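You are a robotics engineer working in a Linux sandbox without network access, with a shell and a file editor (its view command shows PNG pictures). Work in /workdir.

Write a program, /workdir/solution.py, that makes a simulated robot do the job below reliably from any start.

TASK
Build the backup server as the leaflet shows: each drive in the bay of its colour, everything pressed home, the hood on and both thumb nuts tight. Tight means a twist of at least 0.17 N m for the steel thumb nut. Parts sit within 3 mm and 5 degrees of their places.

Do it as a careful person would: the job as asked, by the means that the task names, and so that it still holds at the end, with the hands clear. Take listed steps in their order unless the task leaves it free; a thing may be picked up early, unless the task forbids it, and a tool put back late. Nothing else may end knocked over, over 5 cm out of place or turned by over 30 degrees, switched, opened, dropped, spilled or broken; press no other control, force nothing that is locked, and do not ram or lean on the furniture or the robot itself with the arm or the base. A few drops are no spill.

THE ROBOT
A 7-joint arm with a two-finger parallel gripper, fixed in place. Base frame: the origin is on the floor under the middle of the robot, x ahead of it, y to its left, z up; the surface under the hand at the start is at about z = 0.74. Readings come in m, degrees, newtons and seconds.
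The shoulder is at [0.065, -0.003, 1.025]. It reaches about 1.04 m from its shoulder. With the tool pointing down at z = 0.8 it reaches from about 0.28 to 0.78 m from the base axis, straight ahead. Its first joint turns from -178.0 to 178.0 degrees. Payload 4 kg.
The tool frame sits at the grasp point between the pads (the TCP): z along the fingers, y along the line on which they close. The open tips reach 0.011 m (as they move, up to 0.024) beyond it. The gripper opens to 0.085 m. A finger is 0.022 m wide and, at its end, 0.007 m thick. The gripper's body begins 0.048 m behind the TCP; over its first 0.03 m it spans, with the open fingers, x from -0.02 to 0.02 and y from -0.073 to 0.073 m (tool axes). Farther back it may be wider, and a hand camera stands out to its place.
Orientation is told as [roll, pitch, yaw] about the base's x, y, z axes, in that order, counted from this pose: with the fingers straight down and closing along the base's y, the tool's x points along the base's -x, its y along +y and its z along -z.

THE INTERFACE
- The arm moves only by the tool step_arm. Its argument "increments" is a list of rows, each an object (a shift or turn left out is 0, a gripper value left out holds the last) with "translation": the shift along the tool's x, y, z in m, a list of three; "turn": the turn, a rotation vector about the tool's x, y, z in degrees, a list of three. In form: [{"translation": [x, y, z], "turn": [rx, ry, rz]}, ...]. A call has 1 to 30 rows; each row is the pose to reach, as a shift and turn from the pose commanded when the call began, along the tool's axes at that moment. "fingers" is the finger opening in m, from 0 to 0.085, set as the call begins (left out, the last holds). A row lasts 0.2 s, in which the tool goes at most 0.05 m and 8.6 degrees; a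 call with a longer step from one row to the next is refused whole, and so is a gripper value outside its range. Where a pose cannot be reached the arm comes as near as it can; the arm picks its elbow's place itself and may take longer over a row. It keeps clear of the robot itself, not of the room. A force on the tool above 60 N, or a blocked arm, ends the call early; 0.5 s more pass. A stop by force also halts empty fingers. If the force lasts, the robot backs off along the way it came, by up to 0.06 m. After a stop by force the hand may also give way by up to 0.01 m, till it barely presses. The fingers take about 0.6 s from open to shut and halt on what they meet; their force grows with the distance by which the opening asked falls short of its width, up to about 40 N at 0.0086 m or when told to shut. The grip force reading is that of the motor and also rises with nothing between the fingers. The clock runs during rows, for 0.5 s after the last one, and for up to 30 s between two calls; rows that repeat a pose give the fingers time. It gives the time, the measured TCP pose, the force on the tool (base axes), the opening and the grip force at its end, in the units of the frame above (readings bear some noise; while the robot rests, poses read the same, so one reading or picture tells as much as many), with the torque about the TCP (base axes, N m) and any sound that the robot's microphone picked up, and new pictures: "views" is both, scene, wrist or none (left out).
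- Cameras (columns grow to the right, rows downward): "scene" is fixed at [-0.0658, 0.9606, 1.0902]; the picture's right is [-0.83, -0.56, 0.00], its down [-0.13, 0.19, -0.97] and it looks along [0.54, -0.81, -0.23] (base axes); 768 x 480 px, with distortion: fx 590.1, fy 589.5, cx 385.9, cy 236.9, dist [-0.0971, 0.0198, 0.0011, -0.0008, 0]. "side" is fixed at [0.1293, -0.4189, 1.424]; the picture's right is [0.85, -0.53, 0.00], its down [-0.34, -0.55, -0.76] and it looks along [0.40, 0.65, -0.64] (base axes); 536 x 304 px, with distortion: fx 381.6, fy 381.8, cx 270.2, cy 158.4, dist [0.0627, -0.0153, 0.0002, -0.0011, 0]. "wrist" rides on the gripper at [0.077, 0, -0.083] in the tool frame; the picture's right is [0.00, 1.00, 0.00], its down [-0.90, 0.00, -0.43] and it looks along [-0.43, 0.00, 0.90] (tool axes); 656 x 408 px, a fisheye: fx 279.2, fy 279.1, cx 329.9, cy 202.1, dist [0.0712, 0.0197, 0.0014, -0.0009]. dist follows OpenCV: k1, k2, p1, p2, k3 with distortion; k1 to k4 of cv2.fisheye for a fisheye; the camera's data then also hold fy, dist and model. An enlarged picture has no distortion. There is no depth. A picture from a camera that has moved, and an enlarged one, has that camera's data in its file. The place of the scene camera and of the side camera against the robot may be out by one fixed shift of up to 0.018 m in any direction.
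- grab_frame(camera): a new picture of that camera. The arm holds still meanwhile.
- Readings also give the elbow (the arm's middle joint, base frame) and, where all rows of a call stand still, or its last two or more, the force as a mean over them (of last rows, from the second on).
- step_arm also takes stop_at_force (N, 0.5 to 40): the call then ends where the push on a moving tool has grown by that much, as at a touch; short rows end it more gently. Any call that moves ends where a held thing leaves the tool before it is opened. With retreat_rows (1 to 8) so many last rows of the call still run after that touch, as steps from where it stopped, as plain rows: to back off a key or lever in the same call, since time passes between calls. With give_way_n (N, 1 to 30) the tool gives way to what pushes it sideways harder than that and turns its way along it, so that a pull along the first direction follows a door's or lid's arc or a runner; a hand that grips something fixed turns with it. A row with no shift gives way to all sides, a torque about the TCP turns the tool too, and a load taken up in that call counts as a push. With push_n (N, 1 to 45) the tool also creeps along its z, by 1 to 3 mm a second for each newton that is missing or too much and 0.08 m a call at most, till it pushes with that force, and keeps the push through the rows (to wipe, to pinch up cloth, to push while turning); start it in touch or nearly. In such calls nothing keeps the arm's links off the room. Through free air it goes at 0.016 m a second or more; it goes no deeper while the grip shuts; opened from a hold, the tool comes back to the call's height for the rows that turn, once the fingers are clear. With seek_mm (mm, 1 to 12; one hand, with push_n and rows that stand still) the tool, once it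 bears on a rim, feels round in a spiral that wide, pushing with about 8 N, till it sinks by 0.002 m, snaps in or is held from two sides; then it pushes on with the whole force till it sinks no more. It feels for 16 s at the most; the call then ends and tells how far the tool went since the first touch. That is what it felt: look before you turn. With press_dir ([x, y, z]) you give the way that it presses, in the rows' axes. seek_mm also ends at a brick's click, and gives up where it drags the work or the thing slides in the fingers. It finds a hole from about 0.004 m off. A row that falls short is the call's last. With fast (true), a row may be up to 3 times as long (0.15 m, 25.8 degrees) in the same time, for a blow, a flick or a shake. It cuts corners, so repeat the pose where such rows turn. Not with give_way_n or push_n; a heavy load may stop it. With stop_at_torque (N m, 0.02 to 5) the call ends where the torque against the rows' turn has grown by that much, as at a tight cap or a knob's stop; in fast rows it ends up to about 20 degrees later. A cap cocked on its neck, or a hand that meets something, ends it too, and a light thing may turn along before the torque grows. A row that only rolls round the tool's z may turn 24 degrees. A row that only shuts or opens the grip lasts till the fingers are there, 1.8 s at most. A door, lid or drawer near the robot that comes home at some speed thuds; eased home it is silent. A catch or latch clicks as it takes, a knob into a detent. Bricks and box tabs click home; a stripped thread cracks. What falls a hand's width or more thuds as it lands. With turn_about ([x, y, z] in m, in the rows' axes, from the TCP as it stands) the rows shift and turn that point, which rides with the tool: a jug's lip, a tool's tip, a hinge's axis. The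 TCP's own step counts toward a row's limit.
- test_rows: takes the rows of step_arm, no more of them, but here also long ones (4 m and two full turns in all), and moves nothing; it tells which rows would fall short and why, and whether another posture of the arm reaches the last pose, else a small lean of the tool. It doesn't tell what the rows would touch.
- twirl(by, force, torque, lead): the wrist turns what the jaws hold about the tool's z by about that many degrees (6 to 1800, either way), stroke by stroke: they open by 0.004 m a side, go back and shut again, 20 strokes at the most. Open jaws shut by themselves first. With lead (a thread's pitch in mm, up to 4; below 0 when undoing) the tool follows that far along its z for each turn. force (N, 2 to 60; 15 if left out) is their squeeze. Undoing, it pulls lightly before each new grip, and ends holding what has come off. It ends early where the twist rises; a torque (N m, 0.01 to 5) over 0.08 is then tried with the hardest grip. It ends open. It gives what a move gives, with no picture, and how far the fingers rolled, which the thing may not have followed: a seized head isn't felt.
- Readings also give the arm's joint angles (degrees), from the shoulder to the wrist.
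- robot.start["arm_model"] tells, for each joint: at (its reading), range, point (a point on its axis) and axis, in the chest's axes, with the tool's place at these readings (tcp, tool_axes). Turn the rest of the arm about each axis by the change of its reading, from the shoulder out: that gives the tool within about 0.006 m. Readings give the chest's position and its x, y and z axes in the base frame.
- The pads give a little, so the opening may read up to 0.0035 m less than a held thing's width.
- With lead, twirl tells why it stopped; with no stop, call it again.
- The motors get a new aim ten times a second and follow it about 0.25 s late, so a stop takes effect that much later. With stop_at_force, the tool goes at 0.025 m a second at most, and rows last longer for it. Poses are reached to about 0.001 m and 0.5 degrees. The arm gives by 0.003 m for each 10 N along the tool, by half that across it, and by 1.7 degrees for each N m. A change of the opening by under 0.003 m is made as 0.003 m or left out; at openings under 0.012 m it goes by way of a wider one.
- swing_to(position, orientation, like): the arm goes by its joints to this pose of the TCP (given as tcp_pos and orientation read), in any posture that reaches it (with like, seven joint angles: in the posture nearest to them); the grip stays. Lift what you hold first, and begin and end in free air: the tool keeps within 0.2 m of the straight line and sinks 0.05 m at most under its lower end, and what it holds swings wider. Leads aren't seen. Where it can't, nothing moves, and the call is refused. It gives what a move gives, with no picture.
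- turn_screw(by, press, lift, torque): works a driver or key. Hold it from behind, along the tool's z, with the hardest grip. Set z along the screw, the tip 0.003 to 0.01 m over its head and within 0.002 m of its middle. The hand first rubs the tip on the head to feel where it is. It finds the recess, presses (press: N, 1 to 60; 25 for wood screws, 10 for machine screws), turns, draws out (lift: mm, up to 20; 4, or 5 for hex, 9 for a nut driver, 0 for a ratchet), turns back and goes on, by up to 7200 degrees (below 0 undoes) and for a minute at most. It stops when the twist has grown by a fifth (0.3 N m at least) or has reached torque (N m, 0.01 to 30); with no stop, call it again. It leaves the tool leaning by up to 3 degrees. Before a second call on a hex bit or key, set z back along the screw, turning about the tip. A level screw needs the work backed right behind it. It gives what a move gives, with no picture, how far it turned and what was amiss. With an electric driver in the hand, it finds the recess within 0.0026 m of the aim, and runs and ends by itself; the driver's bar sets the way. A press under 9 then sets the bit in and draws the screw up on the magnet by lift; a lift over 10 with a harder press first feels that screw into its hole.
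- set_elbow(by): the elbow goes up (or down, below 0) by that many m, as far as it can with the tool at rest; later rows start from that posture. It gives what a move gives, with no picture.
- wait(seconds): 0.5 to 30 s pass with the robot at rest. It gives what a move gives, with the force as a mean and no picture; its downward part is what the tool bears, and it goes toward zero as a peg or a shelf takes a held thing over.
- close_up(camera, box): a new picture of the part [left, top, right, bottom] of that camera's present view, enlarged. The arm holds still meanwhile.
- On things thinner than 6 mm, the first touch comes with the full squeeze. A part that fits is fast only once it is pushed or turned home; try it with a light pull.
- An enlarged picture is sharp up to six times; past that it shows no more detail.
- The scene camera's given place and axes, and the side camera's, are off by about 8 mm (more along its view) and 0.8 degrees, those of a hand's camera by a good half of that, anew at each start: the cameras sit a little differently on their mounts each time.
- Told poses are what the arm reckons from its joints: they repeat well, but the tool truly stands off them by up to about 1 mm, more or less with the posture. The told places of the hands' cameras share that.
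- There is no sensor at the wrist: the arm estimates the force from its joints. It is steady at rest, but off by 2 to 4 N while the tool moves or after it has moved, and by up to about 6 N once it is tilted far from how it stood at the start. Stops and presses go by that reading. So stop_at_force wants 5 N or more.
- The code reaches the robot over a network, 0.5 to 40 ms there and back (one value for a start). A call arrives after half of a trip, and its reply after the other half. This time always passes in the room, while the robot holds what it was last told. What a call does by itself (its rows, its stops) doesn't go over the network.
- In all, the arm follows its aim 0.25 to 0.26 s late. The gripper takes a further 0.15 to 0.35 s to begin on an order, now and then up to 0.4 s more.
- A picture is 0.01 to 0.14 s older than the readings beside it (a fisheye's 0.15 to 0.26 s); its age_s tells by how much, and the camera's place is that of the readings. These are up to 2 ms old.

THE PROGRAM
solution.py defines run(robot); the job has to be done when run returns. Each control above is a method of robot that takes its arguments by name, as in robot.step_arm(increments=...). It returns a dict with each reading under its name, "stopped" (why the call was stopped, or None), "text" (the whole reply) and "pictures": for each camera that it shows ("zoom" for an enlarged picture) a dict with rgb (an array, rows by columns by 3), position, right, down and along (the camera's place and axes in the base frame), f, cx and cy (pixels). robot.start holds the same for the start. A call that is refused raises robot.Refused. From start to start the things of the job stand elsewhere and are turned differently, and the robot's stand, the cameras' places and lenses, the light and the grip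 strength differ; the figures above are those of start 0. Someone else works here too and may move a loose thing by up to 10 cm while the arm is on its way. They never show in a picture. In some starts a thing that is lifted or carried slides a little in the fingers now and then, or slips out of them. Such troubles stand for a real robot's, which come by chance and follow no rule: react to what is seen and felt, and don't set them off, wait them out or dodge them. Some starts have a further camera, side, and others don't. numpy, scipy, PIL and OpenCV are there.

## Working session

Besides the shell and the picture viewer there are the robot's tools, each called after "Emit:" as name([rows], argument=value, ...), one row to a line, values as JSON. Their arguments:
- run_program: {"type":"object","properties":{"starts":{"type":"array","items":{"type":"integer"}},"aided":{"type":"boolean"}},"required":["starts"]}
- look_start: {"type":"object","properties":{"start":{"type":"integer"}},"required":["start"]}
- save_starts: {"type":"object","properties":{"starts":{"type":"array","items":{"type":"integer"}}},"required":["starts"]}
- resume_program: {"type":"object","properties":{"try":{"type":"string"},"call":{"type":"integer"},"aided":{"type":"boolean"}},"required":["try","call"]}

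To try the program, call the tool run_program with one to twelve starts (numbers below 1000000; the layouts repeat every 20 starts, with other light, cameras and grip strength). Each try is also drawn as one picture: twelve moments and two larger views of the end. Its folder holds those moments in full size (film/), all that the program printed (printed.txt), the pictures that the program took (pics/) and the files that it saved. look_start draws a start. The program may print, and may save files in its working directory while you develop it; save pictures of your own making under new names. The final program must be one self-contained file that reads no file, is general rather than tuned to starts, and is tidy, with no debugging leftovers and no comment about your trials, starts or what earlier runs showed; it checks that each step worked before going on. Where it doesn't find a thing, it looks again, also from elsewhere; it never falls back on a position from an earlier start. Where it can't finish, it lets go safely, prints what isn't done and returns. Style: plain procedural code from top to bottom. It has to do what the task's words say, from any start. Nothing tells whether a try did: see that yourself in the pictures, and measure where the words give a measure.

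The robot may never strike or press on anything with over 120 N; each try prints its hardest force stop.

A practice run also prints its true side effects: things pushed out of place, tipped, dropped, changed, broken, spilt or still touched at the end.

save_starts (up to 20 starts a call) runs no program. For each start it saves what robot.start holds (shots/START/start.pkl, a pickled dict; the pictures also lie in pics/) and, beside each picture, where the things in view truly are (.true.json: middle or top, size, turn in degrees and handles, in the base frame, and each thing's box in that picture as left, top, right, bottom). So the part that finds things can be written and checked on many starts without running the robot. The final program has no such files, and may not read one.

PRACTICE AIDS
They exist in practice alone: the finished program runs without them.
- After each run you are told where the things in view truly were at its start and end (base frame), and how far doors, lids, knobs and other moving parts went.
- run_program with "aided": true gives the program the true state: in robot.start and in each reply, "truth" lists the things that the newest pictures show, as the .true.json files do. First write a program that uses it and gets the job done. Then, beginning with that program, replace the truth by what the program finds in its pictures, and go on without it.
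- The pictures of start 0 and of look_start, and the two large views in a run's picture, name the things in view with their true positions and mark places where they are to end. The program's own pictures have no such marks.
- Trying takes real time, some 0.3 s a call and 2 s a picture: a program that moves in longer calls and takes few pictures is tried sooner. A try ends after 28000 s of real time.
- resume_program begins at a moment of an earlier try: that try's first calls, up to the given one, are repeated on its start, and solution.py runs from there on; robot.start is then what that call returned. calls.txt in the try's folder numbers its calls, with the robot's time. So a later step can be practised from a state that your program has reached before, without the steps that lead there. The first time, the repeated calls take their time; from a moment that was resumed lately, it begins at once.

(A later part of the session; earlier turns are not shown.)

Emit:
run_program(starts=[0,2,3,4,6,15,19,21], aided=true)

```text
start 0: the program ran to its end; ended at 2171 s after 772 calls; force stops 0; side effects: none; picture: runs/032_start0/film.png
truly, at the start (base frame, m): cooling fan middle [0.382, 0.218, 0.778], turned -86.0 degrees; dust filter middle [0.4, -0.035, 0.785], turned -90.0 degrees; clear server hood middle [0.53, 0.513, 0.825], turned -90.0 degrees; memory module middle [0.385, 0.45, 0.763], turned -90.0 degrees; memory module middle [0.335, 0.45, 0.763], turned -90.0 degrees; heat sink middle [0.417, 0.537, 0.764], turned -14.0 degrees; boot stick middle [0.4, -0.105, 0.77], turned -90.0 degrees; red disk drive middle [0.545, 0.003, 0.798], turned -90.0 degrees; orange disk drive middle [0.545, -0.138, 0.798], turned -90.0 degrees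; yellow disk drive middle [0.545, -0.091, 0.798], turned -90.0 degrees; green disk drive middle [0.545, 0.05, 0.798], turned -90.0 degrees; blue disk drive middle [0.545, -0.044, 0.798], turned -90.0 degrees; steel thumb nut middle [0.394, 0.276, 0.755], turned -66.0 degrees; steel thumb nut middle [0.462, -0.033, 0.755], turned -135.0 degrees; blue work board middle [0.46, 0.23, 0.753], turned -90.0 degrees; server base middle [0.51, 0.23, 0.823], turned -90.0 degrees
truly, at the end (base frame, m): cooling fan middle [0.528, 0.16, 0.808], turned -90.0 degrees; dust filter middle [0.528, 0.129, 0.815], turned -90.0 degrees; clear server hood middle [0.51, 0.23, 0.839], turned -90.0 degrees; memory module middle [0.452, 0.282, 0.793], turned -90.0 degrees; memory module middle [0.479, 0.282, 0.793], turned -90.0 degrees; heat sink middle [0.465, 0.2, 0.794], turned -90.0 degrees; boot stick middle [0.46, 0.14, 0.8], turned 92.0 degrees; red disk drive middle [0.538, 0.328, 0.828], turned -90.0 degrees; orange disk drive middle [0.538, 0.295, 0.828], turned -90.0 degrees; yellow disk drive middle [0.538, 0.262, 0.828], turned -90.0 degrees; green disk drive middle [0.538, 0.229, 0.828], turned -90.0 degrees; blue disk drive middle [0.538, 0.196, 0.828], turned -90.0 degrees; steel thumb nut middle [0.449, 0.336, 0.896], turned -98.0 degrees; steel thumb nut middle [0.571, 0.124, 0.896], turned -126.0 degrees; server leaflet middle [0.744, 0.197, 0.873], turned -93.0 degrees; server base middle [0.51, 0.23, 0.823], turned -90.0 degrees
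The server is built.

start 2: the program ran to its end; ended at 1955 s after 783 calls; force stops 0; side effects: bs nut0 on the floor; picture: runs/032_start2/film.png
truly, at the start (base frame, m): cooling fan middle [0.399, 0.132, 0.778], turned 4.0 degrees; dust filter middle [0.45, 0.015, 0.785], turned -90.0 degrees; clear server hood middle [0.58, 0.563, 0.825], turned -90.0 degrees; memory module middle [0.435, 0.5, 0.763], turned -90.0 degrees; memory module middle [0.385, 0.5, 0.763], turned -90.0 degrees; heat sink middle [0.42, 0.61, 0.764], turned -90.0 degrees; boot stick middle [0.45, -0.055, 0.77], turned -90.0 degrees; red disk drive middle [0.595, 0.053, 0.798], turned -90.0 degrees; orange disk drive middle [0.595, -0.088, 0.798], turned -90.0 degrees; yellow disk drive middle [0.595, -0.041, 0.798], turned -90.0 degrees; green disk drive middle [0.595, 0.1, 0.798], turned -90.0 degrees; blue disk drive middle [0.595, 0.006, 0.798], turned -90.0 degrees; steel thumb nut middle [0.347, 0.368, 0.755], turned 28.0 degrees; steel thumb nut middle [0.515, 0.052, 0.755], turned 37.0 degrees; duster middle [0.727, -0.242, 0.756], its own corners [[0.853, -0.163, 0.741], [0.766, -0.223, 0.74], [0.664, -0.309, 0.741], [0.789, -0.279, 0.758]], 27% lying open
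truly, at the end (base frame, m): cooling fan middle [0.577, 0.21, 0.808], turned -91.0 degrees; dust filter middle [0.576, 0.179, 0.816], turned -90.0 degrees; clear server hood middle [0.559, 0.28, 0.839], turned -90.0 degrees; memory module middle [0.501, 0.332, 0.793], turned -90.0 degrees; memory module middle [0.528, 0.332, 0.793], turned -90.0 degrees; heat sink middle [0.514, 0.25, 0.794], turned -90.0 degrees; boot stick middle [0.509, 0.19, 0.8], turned 89.0 degrees; red disk drive middle [0.587, 0.377, 0.828], turned -90.0 degrees; orange disk drive middle [0.587, 0.344, 0.828], turned -90.0 degrees; yellow disk drive middle [0.587, 0.311, 0.828], turned -90.0 degrees; green disk drive middle [0.587, 0.278, 0.828], turned -90.0 degrees; blue disk drive middle [0.587, 0.245, 0.828], turned -90.0 degrees; steel thumb nut middle [0.575, 1.25, 0.011], turned 95.0 degrees; steel thumb nut middle [0.498, 0.386, 0.896], turned 2.0 degrees
Not done: far nut.

start 3: the program ran to its end; ended at 1599 s after 677 calls; force stops 0; side effects: none; picture: runs/032_start3/film.png
truly, at the start (base frame, m): cooling fan middle [0.402, 0.122, 0.778], turned 36.0 degrees; dust filter middle [0.45, -0.035, 0.785], turned -90.0 degrees; clear server hood middle [0.615, 0.546, 0.825], turned -175.0 degrees; memory module middle [0.435, 0.45, 0.763], turned -90.0 degrees; memory module middle [0.385, 0.45, 0.763], turned -90.0 degrees; heat sink middle [0.427, 0.524, 0.764], turned -101.0 degrees; boot stick middle [0.45, -0.105, 0.77], turned -90.0 degrees; red disk drive middle [0.595, 0.003, 0.798], turned -90.0 degrees; orange disk drive middle [0.595, -0.138, 0.798], turned -90.0 degrees; yellow disk drive middle [0.595, -0.091, 0.798], turned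 -90.0 degrees; green disk drive middle [0.595, 0.05, 0.798], turned -90.0 degrees; blue disk drive middle [0.595, -0.044, 0.798], turned -90.0 degrees; steel thumb nut middle [0.33, 0.365, 0.747], turned -170.0 degrees; steel thumb nut middle [0.446, 0.201, 0.755], turned -43.0 degrees; blue work board middle [0.51, 0.23, 0.753], turned -90.0 degrees; server base middle [0.56, 0.23, 0.823], turned -90.0 degrees
truly, at the end (base frame, m): cooling fan middle [0.578, 0.161, 0.808], turned -90.0 degrees; dust filter middle [0.578, 0.129, 0.815], turned -90.0 degrees; clear server hood middle [0.615, 0.546, 0.825], turned -175.0 degrees; memory module middle [0.502, 0.282, 0.793], turned -90.0 degrees; memory module middle [0.529, 0.282, 0.793], turned -89.0 degrees; heat sink middle [0.488, 0.413, 0.768], turned -108.0 degrees; boot stick middle [0.51, 0.14, 0.8], turned -90.0 degrees; red disk drive middle [0.588, 0.328, 0.828], turned -90.0 degrees; orange disk drive middle [0.588, 0.295, 0.828], turned -90.0 degrees; yellow disk drive middle [0.588, 0.262, 0.828], turned -90.0 degrees; green disk drive middle [0.588, 0.229, 0.828], turned -90.0 degrees; blue disk drive middle [0.588, 0.196, 0.828], turned -90.0 degrees; steel thumb nut middle [0.33, 0.365, 0.747], turned -170.0 degrees; steel thumb nut middle [0.446, 0.201, 0.755], turned -43.0 degrees; server base middle [0.56, 0.23, 0.823], turned -90.0 degrees; blue work board middle [0.51, 0.23, 0.753], turned -90.0 degrees
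Not done: heat sink, hood, near nut, far nut.

start 4: the program ran to its end; ended at 1574 s after 676 calls; force stops 0; side effects: bs orange was dropped, not set down; bs sink was dropped, not set down; bs red was dropped, not set down; picture: runs/032_start4/film.png
truly, at the start (base frame, m): cooling fan middle [0.389, 0.172, 0.778], turned 161.0 degrees; dust filter middle [0.45, 0.015, 0.785], turned -90.0 degrees; clear server hood middle [0.58, 0.563, 0.825], turned -90.0 degrees; memory module middle [0.435, 0.5, 0.763], turned -90.0 degrees; memory module middle [0.385, 0.5, 0.763], turned -90.0 degrees; heat sink middle [0.456, 0.603, 0.764], turned -101.0 degrees; boot stick middle [0.45, -0.055, 0.77], turned -90.0 degrees; red disk drive middle [0.595, 0.053, 0.798], turned -90.0 degrees; orange disk drive middle [0.595, -0.088, 0.798], turned -90.0 degrees; yellow disk drive middle [0.595, -0.041, 0.798], turned -90.0 degrees; green disk drive middle [0.595, 0.1, 0.798], turned -90.0 degrees; blue disk drive middle [0.595, 0.006, 0.798], turned -90.0 degrees; steel thumb nut middle [0.332, 0.534, 0.747], turned -25.0 degrees; steel thumb nut middle [0.507, 0.061, 0.755], turned 44.0 degrees; server base middle [0.56, 0.28, 0.823], turned -90.0 degrees; blue work board middle [0.51, 0.28, 0.753], turned -90.0 degrees
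truly, at the end (base frame, m): cooling fan middle [0.578, 0.21, 0.808], turned -91.0 degrees; dust filter middle [0.577, 0.179, 0.816], turned -90.0 degrees; clear server hood middle [0.58, 0.563, 0.825], turned -90.0 degrees; memory module middle [0.529, 0.332, 0.793], turned -90.0 degrees; memory module middle [0.502, 0.332, 0.793], turned -89.0 degrees; heat sink middle [0.515, 0.25, 0.798], turned 90.0 degrees; boot stick middle [0.51, 0.19, 0.8], turned -90.0 degrees; red disk drive middle [0.588, 0.378, 0.828], turned -90.0 degrees; orange disk drive middle [0.588, 0.345, 0.828], turned -90.0 degrees; yellow disk drive middle [0.588, 0.312, 0.828], turned -90.0 degrees; green disk drive middle [0.588, 0.279, 0.828], turned -90.0 degrees; blue disk drive middle [0.588, 0.246, 0.828], turned -90.0 degrees; steel thumb nut middle [0.332, 0.534, 0.747], turned -25.0 degrees; steel thumb nut middle [0.507, 0.061, 0.755], turned 44.0 degrees; server base middle [0.56, 0.28, 0.823], turned -90.0 degrees; server leaflet middle [0.797, 0.264, 0.873], turned -94.0 degrees
Not done: heat sink, hood, near nut, far nut.

start 6: the program ran to its end; ended at 1619 s after 693 calls; force stops 0; side effects: bs orange was dropped, not set down; bs sink was dropped, not set down; bs yellow was dropped, not set down; picture: runs/032_start6/film.png
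truly, at the start (base frame, m): cooling fan middle [0.46, 0.093, 0.778], turned 164.0 degrees; dust filter middle [0.5, -0.035, 0.785], turned -90.0 degrees; clear server hood middle [0.584, 0.538, 0.825], turned 88.0 degrees; memory module middle [0.485, 0.45, 0.763], turned -90.0 degrees; memory module middle [0.435, 0.45, 0.763], turned -90.0 degrees; heat sink middle [0.47, 0.56, 0.764], turned -90.0 degrees; boot stick middle [0.5, -0.105, 0.77], turned -90.0 degrees; red disk drive middle [0.645, 0.003, 0.798], turned -90.0 degrees; orange disk drive middle [0.645, -0.138, 0.798], turned -90.0 degrees; yellow disk drive middle [0.645, -0.091, 0.798], turned -90.0 degrees; green disk drive middle [0.645, 0.05, 0.798], turned -90.0 degrees; blue disk drive middle [0.645, -0.044, 0.798], turned -90.0 degrees; steel thumb nut middle [0.384, 0.187, 0.749], turned 154.0 degrees; steel thumb nut middle [0.442, 0.229, 0.755], turned -80.0 degrees; blue work board middle [0.56, 0.23, 0.753], turned -90.0 degrees; server base middle [0.61, 0.23, 0.823], turned -90.0 degrees
truly, at the end (base frame, m): cooling fan middle [0.628, 0.16, 0.808], turned 90.0 degrees; dust filter middle [0.628, 0.129, 0.816], turned -90.0 degrees; clear server hood middle [0.584, 0.538, 0.825], turned 88.0 degrees; memory module middle [0.552, 0.282, 0.793], turned -89.0 degrees; memory module middle [0.531, 0.331, 0.777], turned -91.0 degrees; heat sink middle [0.565, 0.2, 0.794], turned -90.0 degrees; boot stick middle [0.56, 0.14, 0.8], turned -89.0 degrees; red disk drive middle [0.638, 0.328, 0.828], turned -90.0 degrees; orange disk drive middle [0.638, 0.295, 0.828], turned -90.0 degrees; yellow disk drive middle [0.638, 0.262, 0.828], turned -90.0 degrees; green disk drive middle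 [0.638, 0.229, 0.828], turned -90.0 degrees; blue disk drive middle [0.638, 0.196, 0.828], turned -90.0 degrees; steel thumb nut middle [0.384, 0.187, 0.749], turned 154.0 degrees; steel thumb nut middle [0.442, 0.229, 0.755], turned -80.0 degrees; server base middle [0.61, 0.23, 0.823], turned -90.0 degrees; blue work board middle [0.56, 0.23, 0.753], turned -90.0 degrees
Not done: far memory, hood, near nut, far nut.

start 15: the program ran to its end; ended at 1790 s after 764 calls; force stops 0; side effects: bs sink was dropped, not set down; bs orange was dropped, not set down; bs green was dropped, not set down; bs blue was dropped, not set down; picture: runs/032_start15/film.png
truly, at the start (base frame, m): cooling fan middle [0.5, -0.07, 0.778], turned -90.0 degrees; dust filter middle [0.5, -0.135, 0.785], turned -90.0 degrees; clear server hood middle [0.63, 0.413, 0.825], turned -90.0 degrees; memory module middle [0.485, 0.35, 0.763], turned -90.0 degrees; memory module middle [0.435, 0.35, 0.763], turned -90.0 degrees; heat sink middle [0.511, 0.462, 0.764], turned 45.0 degrees; boot stick middle [0.5, -0.205, 0.77], turned -90.0 degrees; red disk drive middle [0.645, -0.097, 0.798], turned -90.0 degrees; orange disk drive middle [0.645, -0.238, 0.798], turned -90.0 degrees; yellow disk drive middle [0.645, -0.191, 0.798], turned -90.0 degrees; green disk drive middle [0.645, -0.05, 0.798], turned -90.0 degrees; blue disk drive middle [0.645, -0.144, 0.798], turned -90.0 degrees; steel thumb nut middle [0.402, 0.227, 0.755], turned 38.0 degrees; steel thumb nut middle [0.475, 0.007, 0.755], turned -31.0 degrees
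truly, at the end (base frame, m): cooling fan middle [0.628, 0.055, 0.808], turned -91.0 degrees; dust filter middle [0.627, 0.022, 0.815], turned -91.0 degrees; clear server hood middle [0.63, 0.413, 0.825], turned -90.0 degrees; memory module middle [0.555, 0.179, 0.793], turned -91.0 degrees; memory module middle [0.582, 0.178, 0.793], turned -91.0 degrees; heat sink middle [0.566, 0.096, 0.794], turned 88.0 degrees; boot stick middle [0.559, 0.037, 0.8], turned -92.0 degrees; red disk drive middle [0.642, 0.222, 0.828], turned -92.0 degrees; orange disk drive middle [0.641, 0.189, 0.828], turned -92.0 degrees; yellow disk drive middle [0.64, 0.156, 0.828], turned -92.0 degrees; green disk drive middle [0.635, 0.062, 0.867], turned -91.0 degrees; blue disk drive middle [0.639, 0.091, 0.828], turned -92.0 degrees; steel thumb nut middle [0.402, 0.227, 0.755], turned 38.0 degrees; steel thumb nut middle [0.475, 0.007, 0.755], turned -31.0 degrees; server base middle [0.612, 0.125, 0.823], turned -92.0 degrees; server leaflet middle [0.859, 0.116, 0.873], turned -84.0 degrees
Not done: green drive, hood, near nut, far nut.

start 19: the program ran to its end; ended at 1665 s after 722 calls; force stops 0; side effects: bs yellow on the floor; bs yellow was dropped, not set down; bs sink was dropped, not set down; bs red was dropped, not set down; picture: runs/032_start19/film.png
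truly, at the start (base frame, m): cooling fan middle [0.463, 0.239, 0.778], turned -100.0 degrees; dust filter middle [0.5, 0.065, 0.785], turned -90.0 degrees; clear server hood middle [0.63, 0.613, 0.825], turned -90.0 degrees; memory module middle [0.485, 0.55, 0.763], turned -90.0 degrees; memory module middle [0.435, 0.55, 0.763], turned -90.0 degrees; heat sink middle [0.47, 0.66, 0.764], turned -90.0 degrees; boot stick middle [0.5, -0.005, 0.77], turned -90.0 degrees; red disk drive middle [0.645, 0.103, 0.798], turned -90.0 degrees; orange disk drive middle [0.645, -0.038, 0.798], turned -90.0 degrees; yellow disk drive middle [0.645, 0.009, 0.798], turned -90.0 degrees; green disk drive middle [0.645, 0.15, 0.798], turned -90.0 degrees; blue disk drive middle [0.645, 0.056, 0.798], turned -90.0 degrees; steel thumb nut middle [0.495, 0.385, 0.755], turned -79.0 degrees; steel thumb nut middle [0.535, 0.159, 0.755], turned 179.0 degrees
truly, at the end (base frame, m): cooling fan middle [0.628, 0.26, 0.808], turned -90.0 degrees; dust filter middle [0.628, 0.229, 0.816], turned -90.0 degrees; clear server hood middle [0.63, 0.613, 0.825], turned -90.0 degrees; memory module middle [0.579, 0.382, 0.793], turned -90.0 degrees; memory module middle [0.552, 0.382, 0.793], turned -89.0 degrees; heat sink middle [0.565, 0.3, 0.794], turned -90.0 degrees; boot stick middle [0.56, 0.24, 0.8], turned -90.0 degrees; red disk drive middle [0.638, 0.428, 0.828], turned -90.0 degrees; orange disk drive middle [0.638, 0.395, 0.828], turned -91.0 degrees; yellow disk drive middle [0.483, 0.381, 0.007], turned -170.0 degrees; green disk drive middle [0.638, 0.329, 0.828], turned -90.0 degrees; blue disk drive middle [0.638, 0.296, 0.828], turned 90.0 degrees; steel thumb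 nut middle [0.495, 0.385, 0.755], turned -79.0 degrees; steel thumb nut middle [0.535, 0.159, 0.755], turned 179.0 degrees; server base middle [0.61, 0.33, 0.823], turned -90.0 degrees; blue work board middle [0.56, 0.33, 0.753], turned -90.0 degrees
Not done: yellow drive, hood, near nut, far nut.

start 21: the program ran to its end; ended at 3192 s after 1265 calls; force stops 1, the hardest at 60 N; side effects: none; picture: runs/032_start21/film.png
truly, at the start (base frame, m): cooling fan middle [0.564, -0.086, 0.778], turned -34.0 degrees; dust filter middle [0.5, -0.135, 0.785], turned -90.0 degrees; clear server hood middle [0.63, 0.413, 0.825], turned -90.0 degrees; memory module middle [0.485, 0.35, 0.763], turned -90.0 degrees; memory module middle [0.435, 0.35, 0.763], turned -90.0 degrees; heat sink middle [0.506, 0.464, 0.764], turned -64.0 degrees; boot stick middle [0.5, -0.205, 0.77], turned -90.0 degrees; red disk drive middle [0.645, -0.097, 0.798], turned -90.0 degrees; orange disk drive middle [0.645, -0.238, 0.798], turned -90.0 degrees; yellow disk drive middle [0.645, -0.191, 0.798], turned -90.0 degrees; green disk drive middle [0.645, -0.05, 0.798], turned -90.0 degrees; blue disk drive middle [0.645, -0.144, 0.798], turned -90.0 degrees; steel thumb nut middle [0.384, 0.11, 0.749], turned -41.0 degrees; steel thumb nut middle [0.442, 0.035, 0.755], turned 100.0 degrees; server base middle [0.61, 0.13, 0.823], turned -90.0 degrees; blue work board middle [0.56, 0.13, 0.753], turned -90.0 degrees
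truly, at the end (base frame, m): cooling fan middle [0.628, 0.061, 0.808], turned -90.0 degrees; dust filter middle [0.509, -0.074, 0.763], turned 7.0 degrees; clear server hood middle [0.63, 0.413, 0.825], turned -90.0 degrees; memory module middle [0.467, 0.352, 0.754], turned -90.0 degrees; memory module middle [0.466, 0.208, 0.75], turned -110.0 degrees; heat sink middle [0.554, 0.171, 0.802], turned -86.0 degrees; boot stick middle [0.56, 0.04, 0.8], turned -90.0 degrees; red disk drive middle [0.638, 0.228, 0.828], turned 90.0 degrees; orange disk drive middle [0.638, 0.195, 0.828], turned -91.0 degrees; yellow disk drive middle [0.638, 0.162, 0.828], turned -91.0 degrees; green disk drive middle [0.638, 0.129, 0.828], turned -90.0 degrees; blue disk drive middle [0.638, 0.096, 0.828], turned -90.0 degrees; steel thumb nut middle [0.384, 0.109, 0.749], turned -40.0 degrees; steel thumb nut middle [0.442, 0.035, 0.755], turned 100.0 degrees; server base middle [0.61, 0.13, 0.823], turned -90.0 degrees; server leaflet middle [0.873, 0.158, 0.873], turned -88.0 degrees
Not done: far memory, near memory, heat sink, filter, hood, near nut, far nut.
```

```bash
cd /workdir && ls && ls src dev && cat final.sh && wc -l src/*.py && ls runs | tail -20
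```

```text
__pycache__
build.sh
dev
final.sh
pics
runs
shots
sol_027.py
solution.py
src
src_v1
src_v2
src_v3
src_v4
start0
tab.py
v
dev:
L.sh
e1.py
ed.py
lib.py
m1.py
m2.py
m3.py
m4.py
m5.py
mont.py
mounts.pkl
n1.py
n2.py
off.py
p1.py
p2.py
p3.py
post.py
r1.py
raw.py
resume_head.py
s1.py
sum.py
t1.py
t10.py
t11.py
t12.py
t13.py
t14.py
t15.py
t16.py
t17.py
t18.py
t19.py
t2.py
t20.py
t21.py
t22.py
t3.py
t4.py
t5.py
t6.py
t7.py
t8.py
t9.py
t_block.py
t_drop.py
t_drop2.py
v1.py
v2.py
v3.py
v4.py
v5.py
v6.py
vis.py

src:
a_kit.py
b_move.py
c_look.py
d_fit.py
e_parts.py
f_find.py
g_plan.py
h_job.py
x_survey.py
y_shim.py
#!/bin/sh
cd /workdir && cat src/[a-m]_*.py > solution.py
  277 src/a_kit.py
  185 src/b_move.py
   71 src/c_look.py
  330 src/d_fit.py
  310 src/e_parts.py
   92 src/f_find.py
  168 src/g_plan.py
  267 src/h_job.py
   11 src/x_survey.py
   91 src/y_shim.py
 1802 total
027_start109
027_start111
027_start113
027_start114
027_start115
028_start100
028_start105
028_start109
028_start111
029_start111
030_start100
031_start100
032_start0
032_start15
032_start19
032_start2
032_start21
032_start3
032_start4
032_start6
```

```bash
cd /workdir && python dev/sum.py runs/032_start3 runs/032_start4 runs/032_start6 2>&1 | cut -c1-220 | head -120
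```

```text
## runs/032_start3
  far memo: DROP@50 seat R1./1 P4 I* h-0.7
  near mem: DROP@98 seat R1./1 P4 I* h-0.1
  boot sti: DROP@146 src R.98/1 P9 I* h0.7
  heat sin: DROP@190 seat R.50/105 S R.54/11 R.73/7(0/90) P40via !still !pick@234 R.65/3(6/90) R.52/3(15/90) S R.76/7(0/90) P40via !still !pick@270 S R.66/1(10/90) R.56/7(0/90) R.72/5(15/90) noplan P40via !still !pick@30
  fan: DROP@386 seat R.90/2(89/90) P60 I* h0.2[-1,-0,1|179/178]
  filter: DROP@435 seat R.79/1(26/26) noplan P60via R1./2 P6 I* h-0.6
  green dr: DROP@523 src R1./1 P15 I* h-0.7
  yellow d: R1./1 P15 SLIP@566 !bring@566 R1./1 P15 I h0.7 press* h0.6
  red driv: DROP@645 src R.99/1 P15 I* h0.0
## runs/032_start4
  far memo: DROP@48 src R1./0 P4 I* h-0.8
  near mem: DROP@94 src R1./1 P4 I* h-0.5
  boot sti: DROP@140 seat R.92/1 P9 I* h-0.5
  heat sin: DROP@184 seat R.64/102 R.65/95 R.65/116 S R.60/2(10/90) R.72/6(1/90) P40 I R.79/8(0/90) press R.80/6(0/90) P40 I R.73/5(1/90) P40 I R.80/5(1/90) P40 I R.76/5(1/90) P40 I FAILED@370
  fan: DROP@384 src R.95/0(84/99) P60 I* h-0.2[1,0,-0|0/90]
  filter: DROP@431 seat R.97/0(0/2) P6 I* h-0.9
  orange d: DROP@551 seat R.76/6(11/8) P70 !still !pick@568 R.97/1(8/8) P70 I* h-0.1
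  red driv: DROP@610 seat R.48/29 S R.62/30 R.52/29 R.68/4(6/6) R.91/0(6/6) P15 I* h0.5
## runs/032_start6
  far memo: DROP@48 seat R.85/58 P4 !still !pick@62 R.70/60 R.68/50 R.66/67 S R.45/362 R.43/375 R.70/68 R.59/63 R.67/62 S R.46/360 R.46/382 R.42/382 R.45/377 R.70/66 R.68/67 R.61/61 S R.44/365 R.43/363 R.43/361 R.62/56 R
  near mem: DROP@263 src R1./1 P4 I* h-0.4
  boot sti: DROP@309 seat R1./1 P9 I* h0.5
  heat sin: DROP@359 seat R.92/1 P40 I* h0.1
  fan: DROP@406 src R.96/1 P20 I* h-0.6
  filter: DROP@453 src R.89/1 P6 I* h-0.9
  blue dri: DROP@500 seat h0.3 press* h-0.8
  yellow d: DROP@557 src R1./1 P15 I* h-0.2
  orange d: DROP@602 seat R1./1 P15 I* h-0.2
  red driv: DROP@647 seat R.80/5(6/8) P15 !still !pick@664 R.96/0(8/8) P15 I* h0.9
```

```bash
cd /workdir && ./final.sh && python -c "import ast;ast.parse(open('solution.py').read())" && cp solution.py sol_033.py && cat src/a_kit.py
```

```text
"""Builds the backup server in the order of its leaflet.

The hand camera is calibrated on the server base and every part is found by matching its
model to the pictures. Each part is then gripped, pressed or screwed home and checked in
its seat; one that has moved or fallen is looked for again.

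Lengths are in metres unless a table says mm, angles in degrees; poses are 4 x 4 matrices.
"""
import itertools

import cv2
import numpy as np
from scipy.optimize import least_squares
from scipy.spatial.transform import Rotation

MM = 0.001
UP = np.array([0.0, 0.0, 1.0])
TOOL_DOWN = np.diag([-1.0, 1.0, -1.0])
TABLE_Z = 0.74
OVER_ALL = TABLE_Z + 0.17  # higher than any part of the kit
SURE, DOUBTFUL = 0.72, 0.55  # how well a model has to fit the pictures
PITCH, TWIST = 1 * MM, 0.25  # of the studs' thread, and in N m for the thumb nuts

# The server in mm, from the middle of its foot: x along the bays, y across them, z up.
# Slots: middle x, y, outer length x, y, height of the rim, wall.
SLOTS = {
    'near memory': (-58, 52, 11.2, 75.2, 38, 2),
    'far memory': (-31, 52, 11.2, 75.2, 38, 2),
    'boot stick': (-50, -90, 9.6, 17.2, 42, 1.7),
    'heat sink': (-45, -30, 47.2, 47.2, 35.5, 2),
    'fan': (18, -70, 67.2, 27.2, 48, 2),
    'filter': (18, -101, 67.2, 13.2, 48, 2),
    'blue drive': (28, -34, 77.2, 22.2, 58, 2),
    'green drive': (28, -1, 77.2, 22.2, 58, 2),
    'yellow drive': (28, 32, 77.2, 22.2, 58, 2),
    'orange drive': (28, 65, 77.2, 22.2, 58, 2),
    'red drive': (28, 98, 77.2, 22.2, 58, 2),
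}
STUDS = {'near nut': (-60, 105), 'far nut': (60, -105)}
FLOOR, STUD_TOP, HOOD_TOP, HOOD_SEAT, NUT_SEAT = 30.0, 150.0, 140.0, 161.5, 148.0
BOARD_SIZE = (330.0, 830.0, 8.0)

# Parts in mm, as they stand in the server. The hood is reckoned from the bar of its handle.
# size: of what is gripped; blunt: how much smaller its rounded edges make it look;
# depth: how far the fingertips go below its top; holder: size of the wooden holder that
# it may stand in; latch: it snaps when pressed home; bare: a height at which its broad
# faces show plain paint, while as far below the middle they bear a label or contacts.
KINDS = {
    'memory': dict(size=(4, 68, 30), blunt=0.6, depth=14, holder=(14, 79, 8), latch=True, bare=13),
    'stick': dict(size=(9, 18, 44), blunt=0.6, depth=17, holder=(18, 27, 12), latch=True),
    'sink': dict(size=(40, 40, 32), depth=19, latch=True),
    'fan': dict(size=(60, 20, 60), blunt=0.4, depth=24, holder=(70, 30, 10)),
    'filter': dict(size=(60, 6, 75), depth=20, holder=(70, 16, 15)),
    'drive': dict(size=(70, 15, 100), blunt=0.3, depth=25, holder=(80, 25, 18), latch=True, bare=35),
    'hood': dict(size=(16, 100, 13), blunt=1.5, depth=19),
    'nut': dict(size=(24, 24, 15), depth=10),
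    'fan holder': dict(size=(70, 30, 10)),
}
HOOD_LEGS = [((0, y, -15.5), (12, 12, 18)) for y in (-42, 42)]
HOOD_BODY = ((0, 0, -84.5), (154, 244, 126))
NUT_FLAT = ((0, 0, 2), (7, 7, 11))

PAINTS = {'red': (130, 30, 30), 'orange': (150, 75, 25), 'yellow': (150, 120, 30), 'green': (40, 100, 50),
          'blue': (35, 60, 130), 'white': (140, 140, 140)}

# Colours against the board's: logarithms of red / green, blue / green and brightness.
SHADES = [('board', -0.03, 0.05, 0.2), ('board', -0.03, 0.03, -0.5), ('wood', 0.33, -0.45, 0.5), ('wood', 0.36, -0.47, -0.3),
          ('black', 0.17, -0.14, -0.65), ('black', 0.12, -0.1, -1.4), ('steel', 0.18, -0.17, 0.5), ('steel', 0.17, -0.15, 1.2),
          ('dark green', -0.25, -0.35, -0.3), ('green', -0.5, -0.72, 0.0), ('red', 1.23, -0.26, -0.1),
          ('orange', 0.77, -0.93, 0.1), ('yellow', 0.34, -1.2, 0.3), ('blue', -0.23, 0.42, 0.0), ('purple', 0.53, 0.45, 0.0),
          ('other', -0.8, -0.15, -0.2), ('other', 0.7, -0.5, -0.2)]

# The leaflet's steps: name, kind, colour.
STEPS = [
    ('far memory', 'memory', 'dark green'), ('near memory', 'memory', 'dark green'),
    ('boot stick', 'stick', 'purple'), ('heat sink', 'sink', 'steel'),
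    ('fan', 'fan', 'black'), ('filter', 'filter', 'steel'),
    ('blue drive', 'drive', 'blue'), ('green drive', 'drive', 'green'),
    ('yellow drive', 'drive', 'yellow'), ('orange drive', 'drive', 'orange'),
    ('red drive', 'drive', 'red'), ('hood', 'hood', 'black'),
    ('near nut', 'nut', 'steel'), ('far nut', 'nut', 'steel'),
]

# What the program knows: the last reading, the camera's mount, the base, the board, the parts.
world = {}


# ---------------------------------------------------------------- poses and boxes

def turn(vector):
    """Rotation matrix of a rotation vector in degrees."""
    return Rotation.from_rotvec(np.asarray(vector, float), degrees=True).as_matrix()


def turn_vector(matrix):
    return Rotation.from_matrix(matrix).as_rotvec(degrees=True)


def pose(place=(0, 0, 0), axes=np.eye(3)):
    result = np.eye(4)
    result[:3, :3], result[:3, 3] = axes, place
    return result


def inverse(frame):
    return pose(-frame[:3, :3].T @ frame[:3, 3], frame[:3, :3].T)


def shifted(frame, shift):
    return pose(frame[:3, 3] + shift, frame[:3, :3])


def nudged(frame, change):
    """The frame shifted by change[:3] and turned by change[3:] degrees, along its own axes."""
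    return frame @ pose(change[:3], turn(change[3:]))


def carry(frame, points):
    return np.asarray(points) @ frame[:3, :3].T + frame[:3, 3]


def unit(vector):
    return vector / (np.linalg.norm(vector, axis=-1, keepdims=True) + 1e-12)


def angle(a, b):
    return np.degrees(np.arccos(np.clip(np.sum(unit(a) * unit(b), axis=-1), -1, 1)))


def apart(a, b):
    """Distance and angle between two poses."""
    return np.linalg.norm(a[:3, 3] - b[:3, 3]), np.linalg.norm(turn_vector(a[:3, :3].T @ b[:3, :3]))


def tilt_and_yaw(axes):
    """Splits a rotation into a turn about the vertical and a tilt that follows it."""
    tilt = unit(np.cross(UP, axes[:, 2]) + [1e-9, 0, 0]) * angle(UP, axes[:, 2])
    level = turn(-tilt) @ axes
    return tilt, np.degrees(np.arctan2(level[1, 0], level[0, 0]))


def levelled(frame):
    return pose(frame[:3, 3], turn(UP * tilt_and_yaw(frame[:3, :3])[1]))


def boxes(frame, shapes):
    """Boxes as (pose, half sizes) from (middle, size) in mm."""
    return [(frame @ pose(np.multiply(middle, MM)), np.multiply(size, MM / 2)) for middle, size in shapes]


def stack(solids):
    return np.array([frame for frame, _ in solids]), np.array([half for _, half in solids])


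def clearance(movers, fixed, sweep=np.zeros(3)):
    """Least gap between two sets of boxes while the first is swept along a line; below 0 they meet."""
    (frames_a, half_a), (frames_b, half_b) = stack(movers), stack(fixed)
    offset = frames_b[None, :, :3, 3] - frames_a[:, None, :3, 3] - sweep / 2
    spans_a = np.abs(frames_a[:, :3, :3] * half_a[:, None]).sum(2) + np.abs(sweep) / 2
    spans_b = np.abs(frames_b[:, :3, :3] * half_b[:, None]).sum(2)
    i, j = np.nonzero((np.abs(offset) - spans_a[:, None] - spans_b[None]).max(2) < 0.04)
    if len(i) == 0:
        return 0.04
    a, b = frames_a[i, :3, :3].transpose(0, 2, 1), frames_b[j, :3, :3].transpose(0, 2, 1)
    crossed = np.cross(a[:, :, None], b[:, None]).reshape(-1, 9, 3)
    axes = np.concatenate([a, b, crossed, np.cross(a, sweep), np.cross(b, sweep)], axis=1)
    usable = np.linalg.norm(axes, axis=2) > 1e-5
    axes = unit(axes)
    gaps = (np.abs(axes @ offset[i, j, :, None]) - np.abs(axes @ a.transpose(0, 2, 1)) @ half_a[i, :, None]
            - np.abs(axes @ b.transpose(0, 2, 1)) @ half_b[j, :, None])[..., 0] - np.abs(axes @ sweep) / 2
    return min(np.where(usable, gaps, -1).max(1).min(), 0.04)


def hidden(eye, points, solids):
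    """Which points are covered by a box, seen from the eye."""
    if not solids:
        return np.zeros(len(points), bool)
    frames, half = stack(solids)
    start = np.einsum('bj,bjk->bk', eye - frames[:, :3, 3], frames[:, :3, :3])[:, None]
    ray = (points - eye) @ frames[:, :3, :3] + 1e-12
    near, far = (-half[:, None] - start) / ray, (half[:, None] - start) / ray
    enter, leave = np.minimum(near, far).max(2), np.maximum(near, far).min(2)
    return ((enter < leave) & (enter > 0) & (enter < 0.99)).any(0)


# ---------------------------------------------------------------- models of the hand and the kit

def tip_reach(opening):
    """How far the fingertips stand beyond the TCP."""
    return np.sqrt(0.0575 ** 2 - (opening / 2 - 0.0055) ** 2) - 0.033


def hand_boxes(tool, opening):
    """Four boxes for the fingers, then their links, the body and the cameras."""
    gap, tip = opening / 2 / MM, tip_reach(opening) / MM
    widest = 62 + 0.3 * gap
    spans = [(-11, 11, side * gap, side * (gap + thick), tip - back, tip - front)
             for side in (-1, 1) for thick, back, front in ((7, 5, 0), (13.5, 38, 5))]
    spans += [(-14, 14, -gap - 33, gap + 33, tip - 58, tip - 38),
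              (-20, 20, -min(gap + 48, widest), min(gap + 48, widest), tip - 75, tip - 58),
              (-20, 20, -widest, widest, -100, tip - 75), (-38, 38, -38, 38, -330, -100),
              (-54, -20, -17, 17, -120, -82), (55, 97, -20, 20, -120, -84), (32, 77, -42, 42, -162, -120)]
    spans = np.reshape(spans, (-1, 3, 2))
    return boxes(tool, zip(spans.mean(2), np.ptp(spans, axis=2)))


def size_of(kind):
    return np.multiply(KINDS[kind]['size'], MM)


def part_boxes(kind, frame):
    shapes = [((0, 0, 0), KINDS[kind]['size'])]
    return boxes(frame, shapes + (HOOD_LEGS + [HOOD_BODY] if kind == 'hood' else []))


def lowest_point(solids):
    return min(frame[2, 3] - np.abs(frame[2, :3]) @ half for frame, half in solids)


def standing_height(kind):
    """Height of a part's origin over what it stands on."""
    return -lowest_point(part_boxes(kind, np.eye(4)))


def seat_of(name):
    """Where a part belongs, given where the base now stands."""
    if name == 'hood':
        place = (0, 0, HOOD_SEAT)
    elif name in STUDS:
        place = (*STUDS[name], NUT_SEAT)
    else:
        place = (*SLOTS[name][:2], FLOOR + KINDS[world['parts'][name]['kind']]['size'][2] / 2)
    return world['base'] @ pose(np.multiply(place, MM))


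def base_boxes():
    shapes = [((0, 0, 10), (162, 252, 20)), ((0, 0, 25), (148, 238, 10))]
    shapes += [((x, y, (FLOOR + top) / 2), (lx, ly, top - FLOOR)) for x, y, lx, ly, top, _ in SLOTS.values()]
    shapes += [((x, y, (FLOOR + STUD_TOP) / 2), (10, 10, STUD_TOP - FLOOR)) for x, y in STUDS.values()]
    return boxes(world['base'], shapes)


def loose_boxes(without=(), opaque=False):
    """Boxes of the parts whose places are known."""
    solids = []
    for name, part in world['parts'].items():
        if part['pose'] is not None and name not in without:
            shapes = part_boxes(part['kind'], part['pose'])
            solids += shapes[:3] if opaque else shapes
    return solids


def holder_boxes():
    solids = []
    for kind, frame in world['stands']:
        size = KINDS[kind]['holder']
        solids += boxes(shifted(frame, -UP * standing_height(kind)), [((0, 0, size[2] / 2), size)])
    return solids


def leaflet_boxes():
    return boxes(world['board'] @ pose((0.175, 0, -0.008), turn([0, -55, 0])), [((170, 0, -20), (340, 420, 40))])


def airspace():
    """A box that reaches over everything on the table."""
    return [(pose((0.6, 0, TABLE_Z)), np.array([1.0, 1.2, OVER_ALL - TABLE_Z]))]


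def obstacles(without=()):
    """Everything that the hand has to keep off, including the leaflet and whatever lies beyond the board's ends."""
    if world['base'] is None:
        return [(shifted(frame, UP * 0.09), half) for frame, half in airspace()]
    board = world['board']
    ground = boxes(board, [((0, 0, -1.5 - BOARD_SIZE[2] / 2), BOARD_SIZE), ((0, 0, -29.5), (2000, 2400, 40)),
                           ((150, 660, 30), (400, 400, 80)), ((150, -660, 30), (400, 400, 80))])
    return ground + leaflet_boxes() + base_boxes() + holder_boxes() + loose_boxes(without)
```

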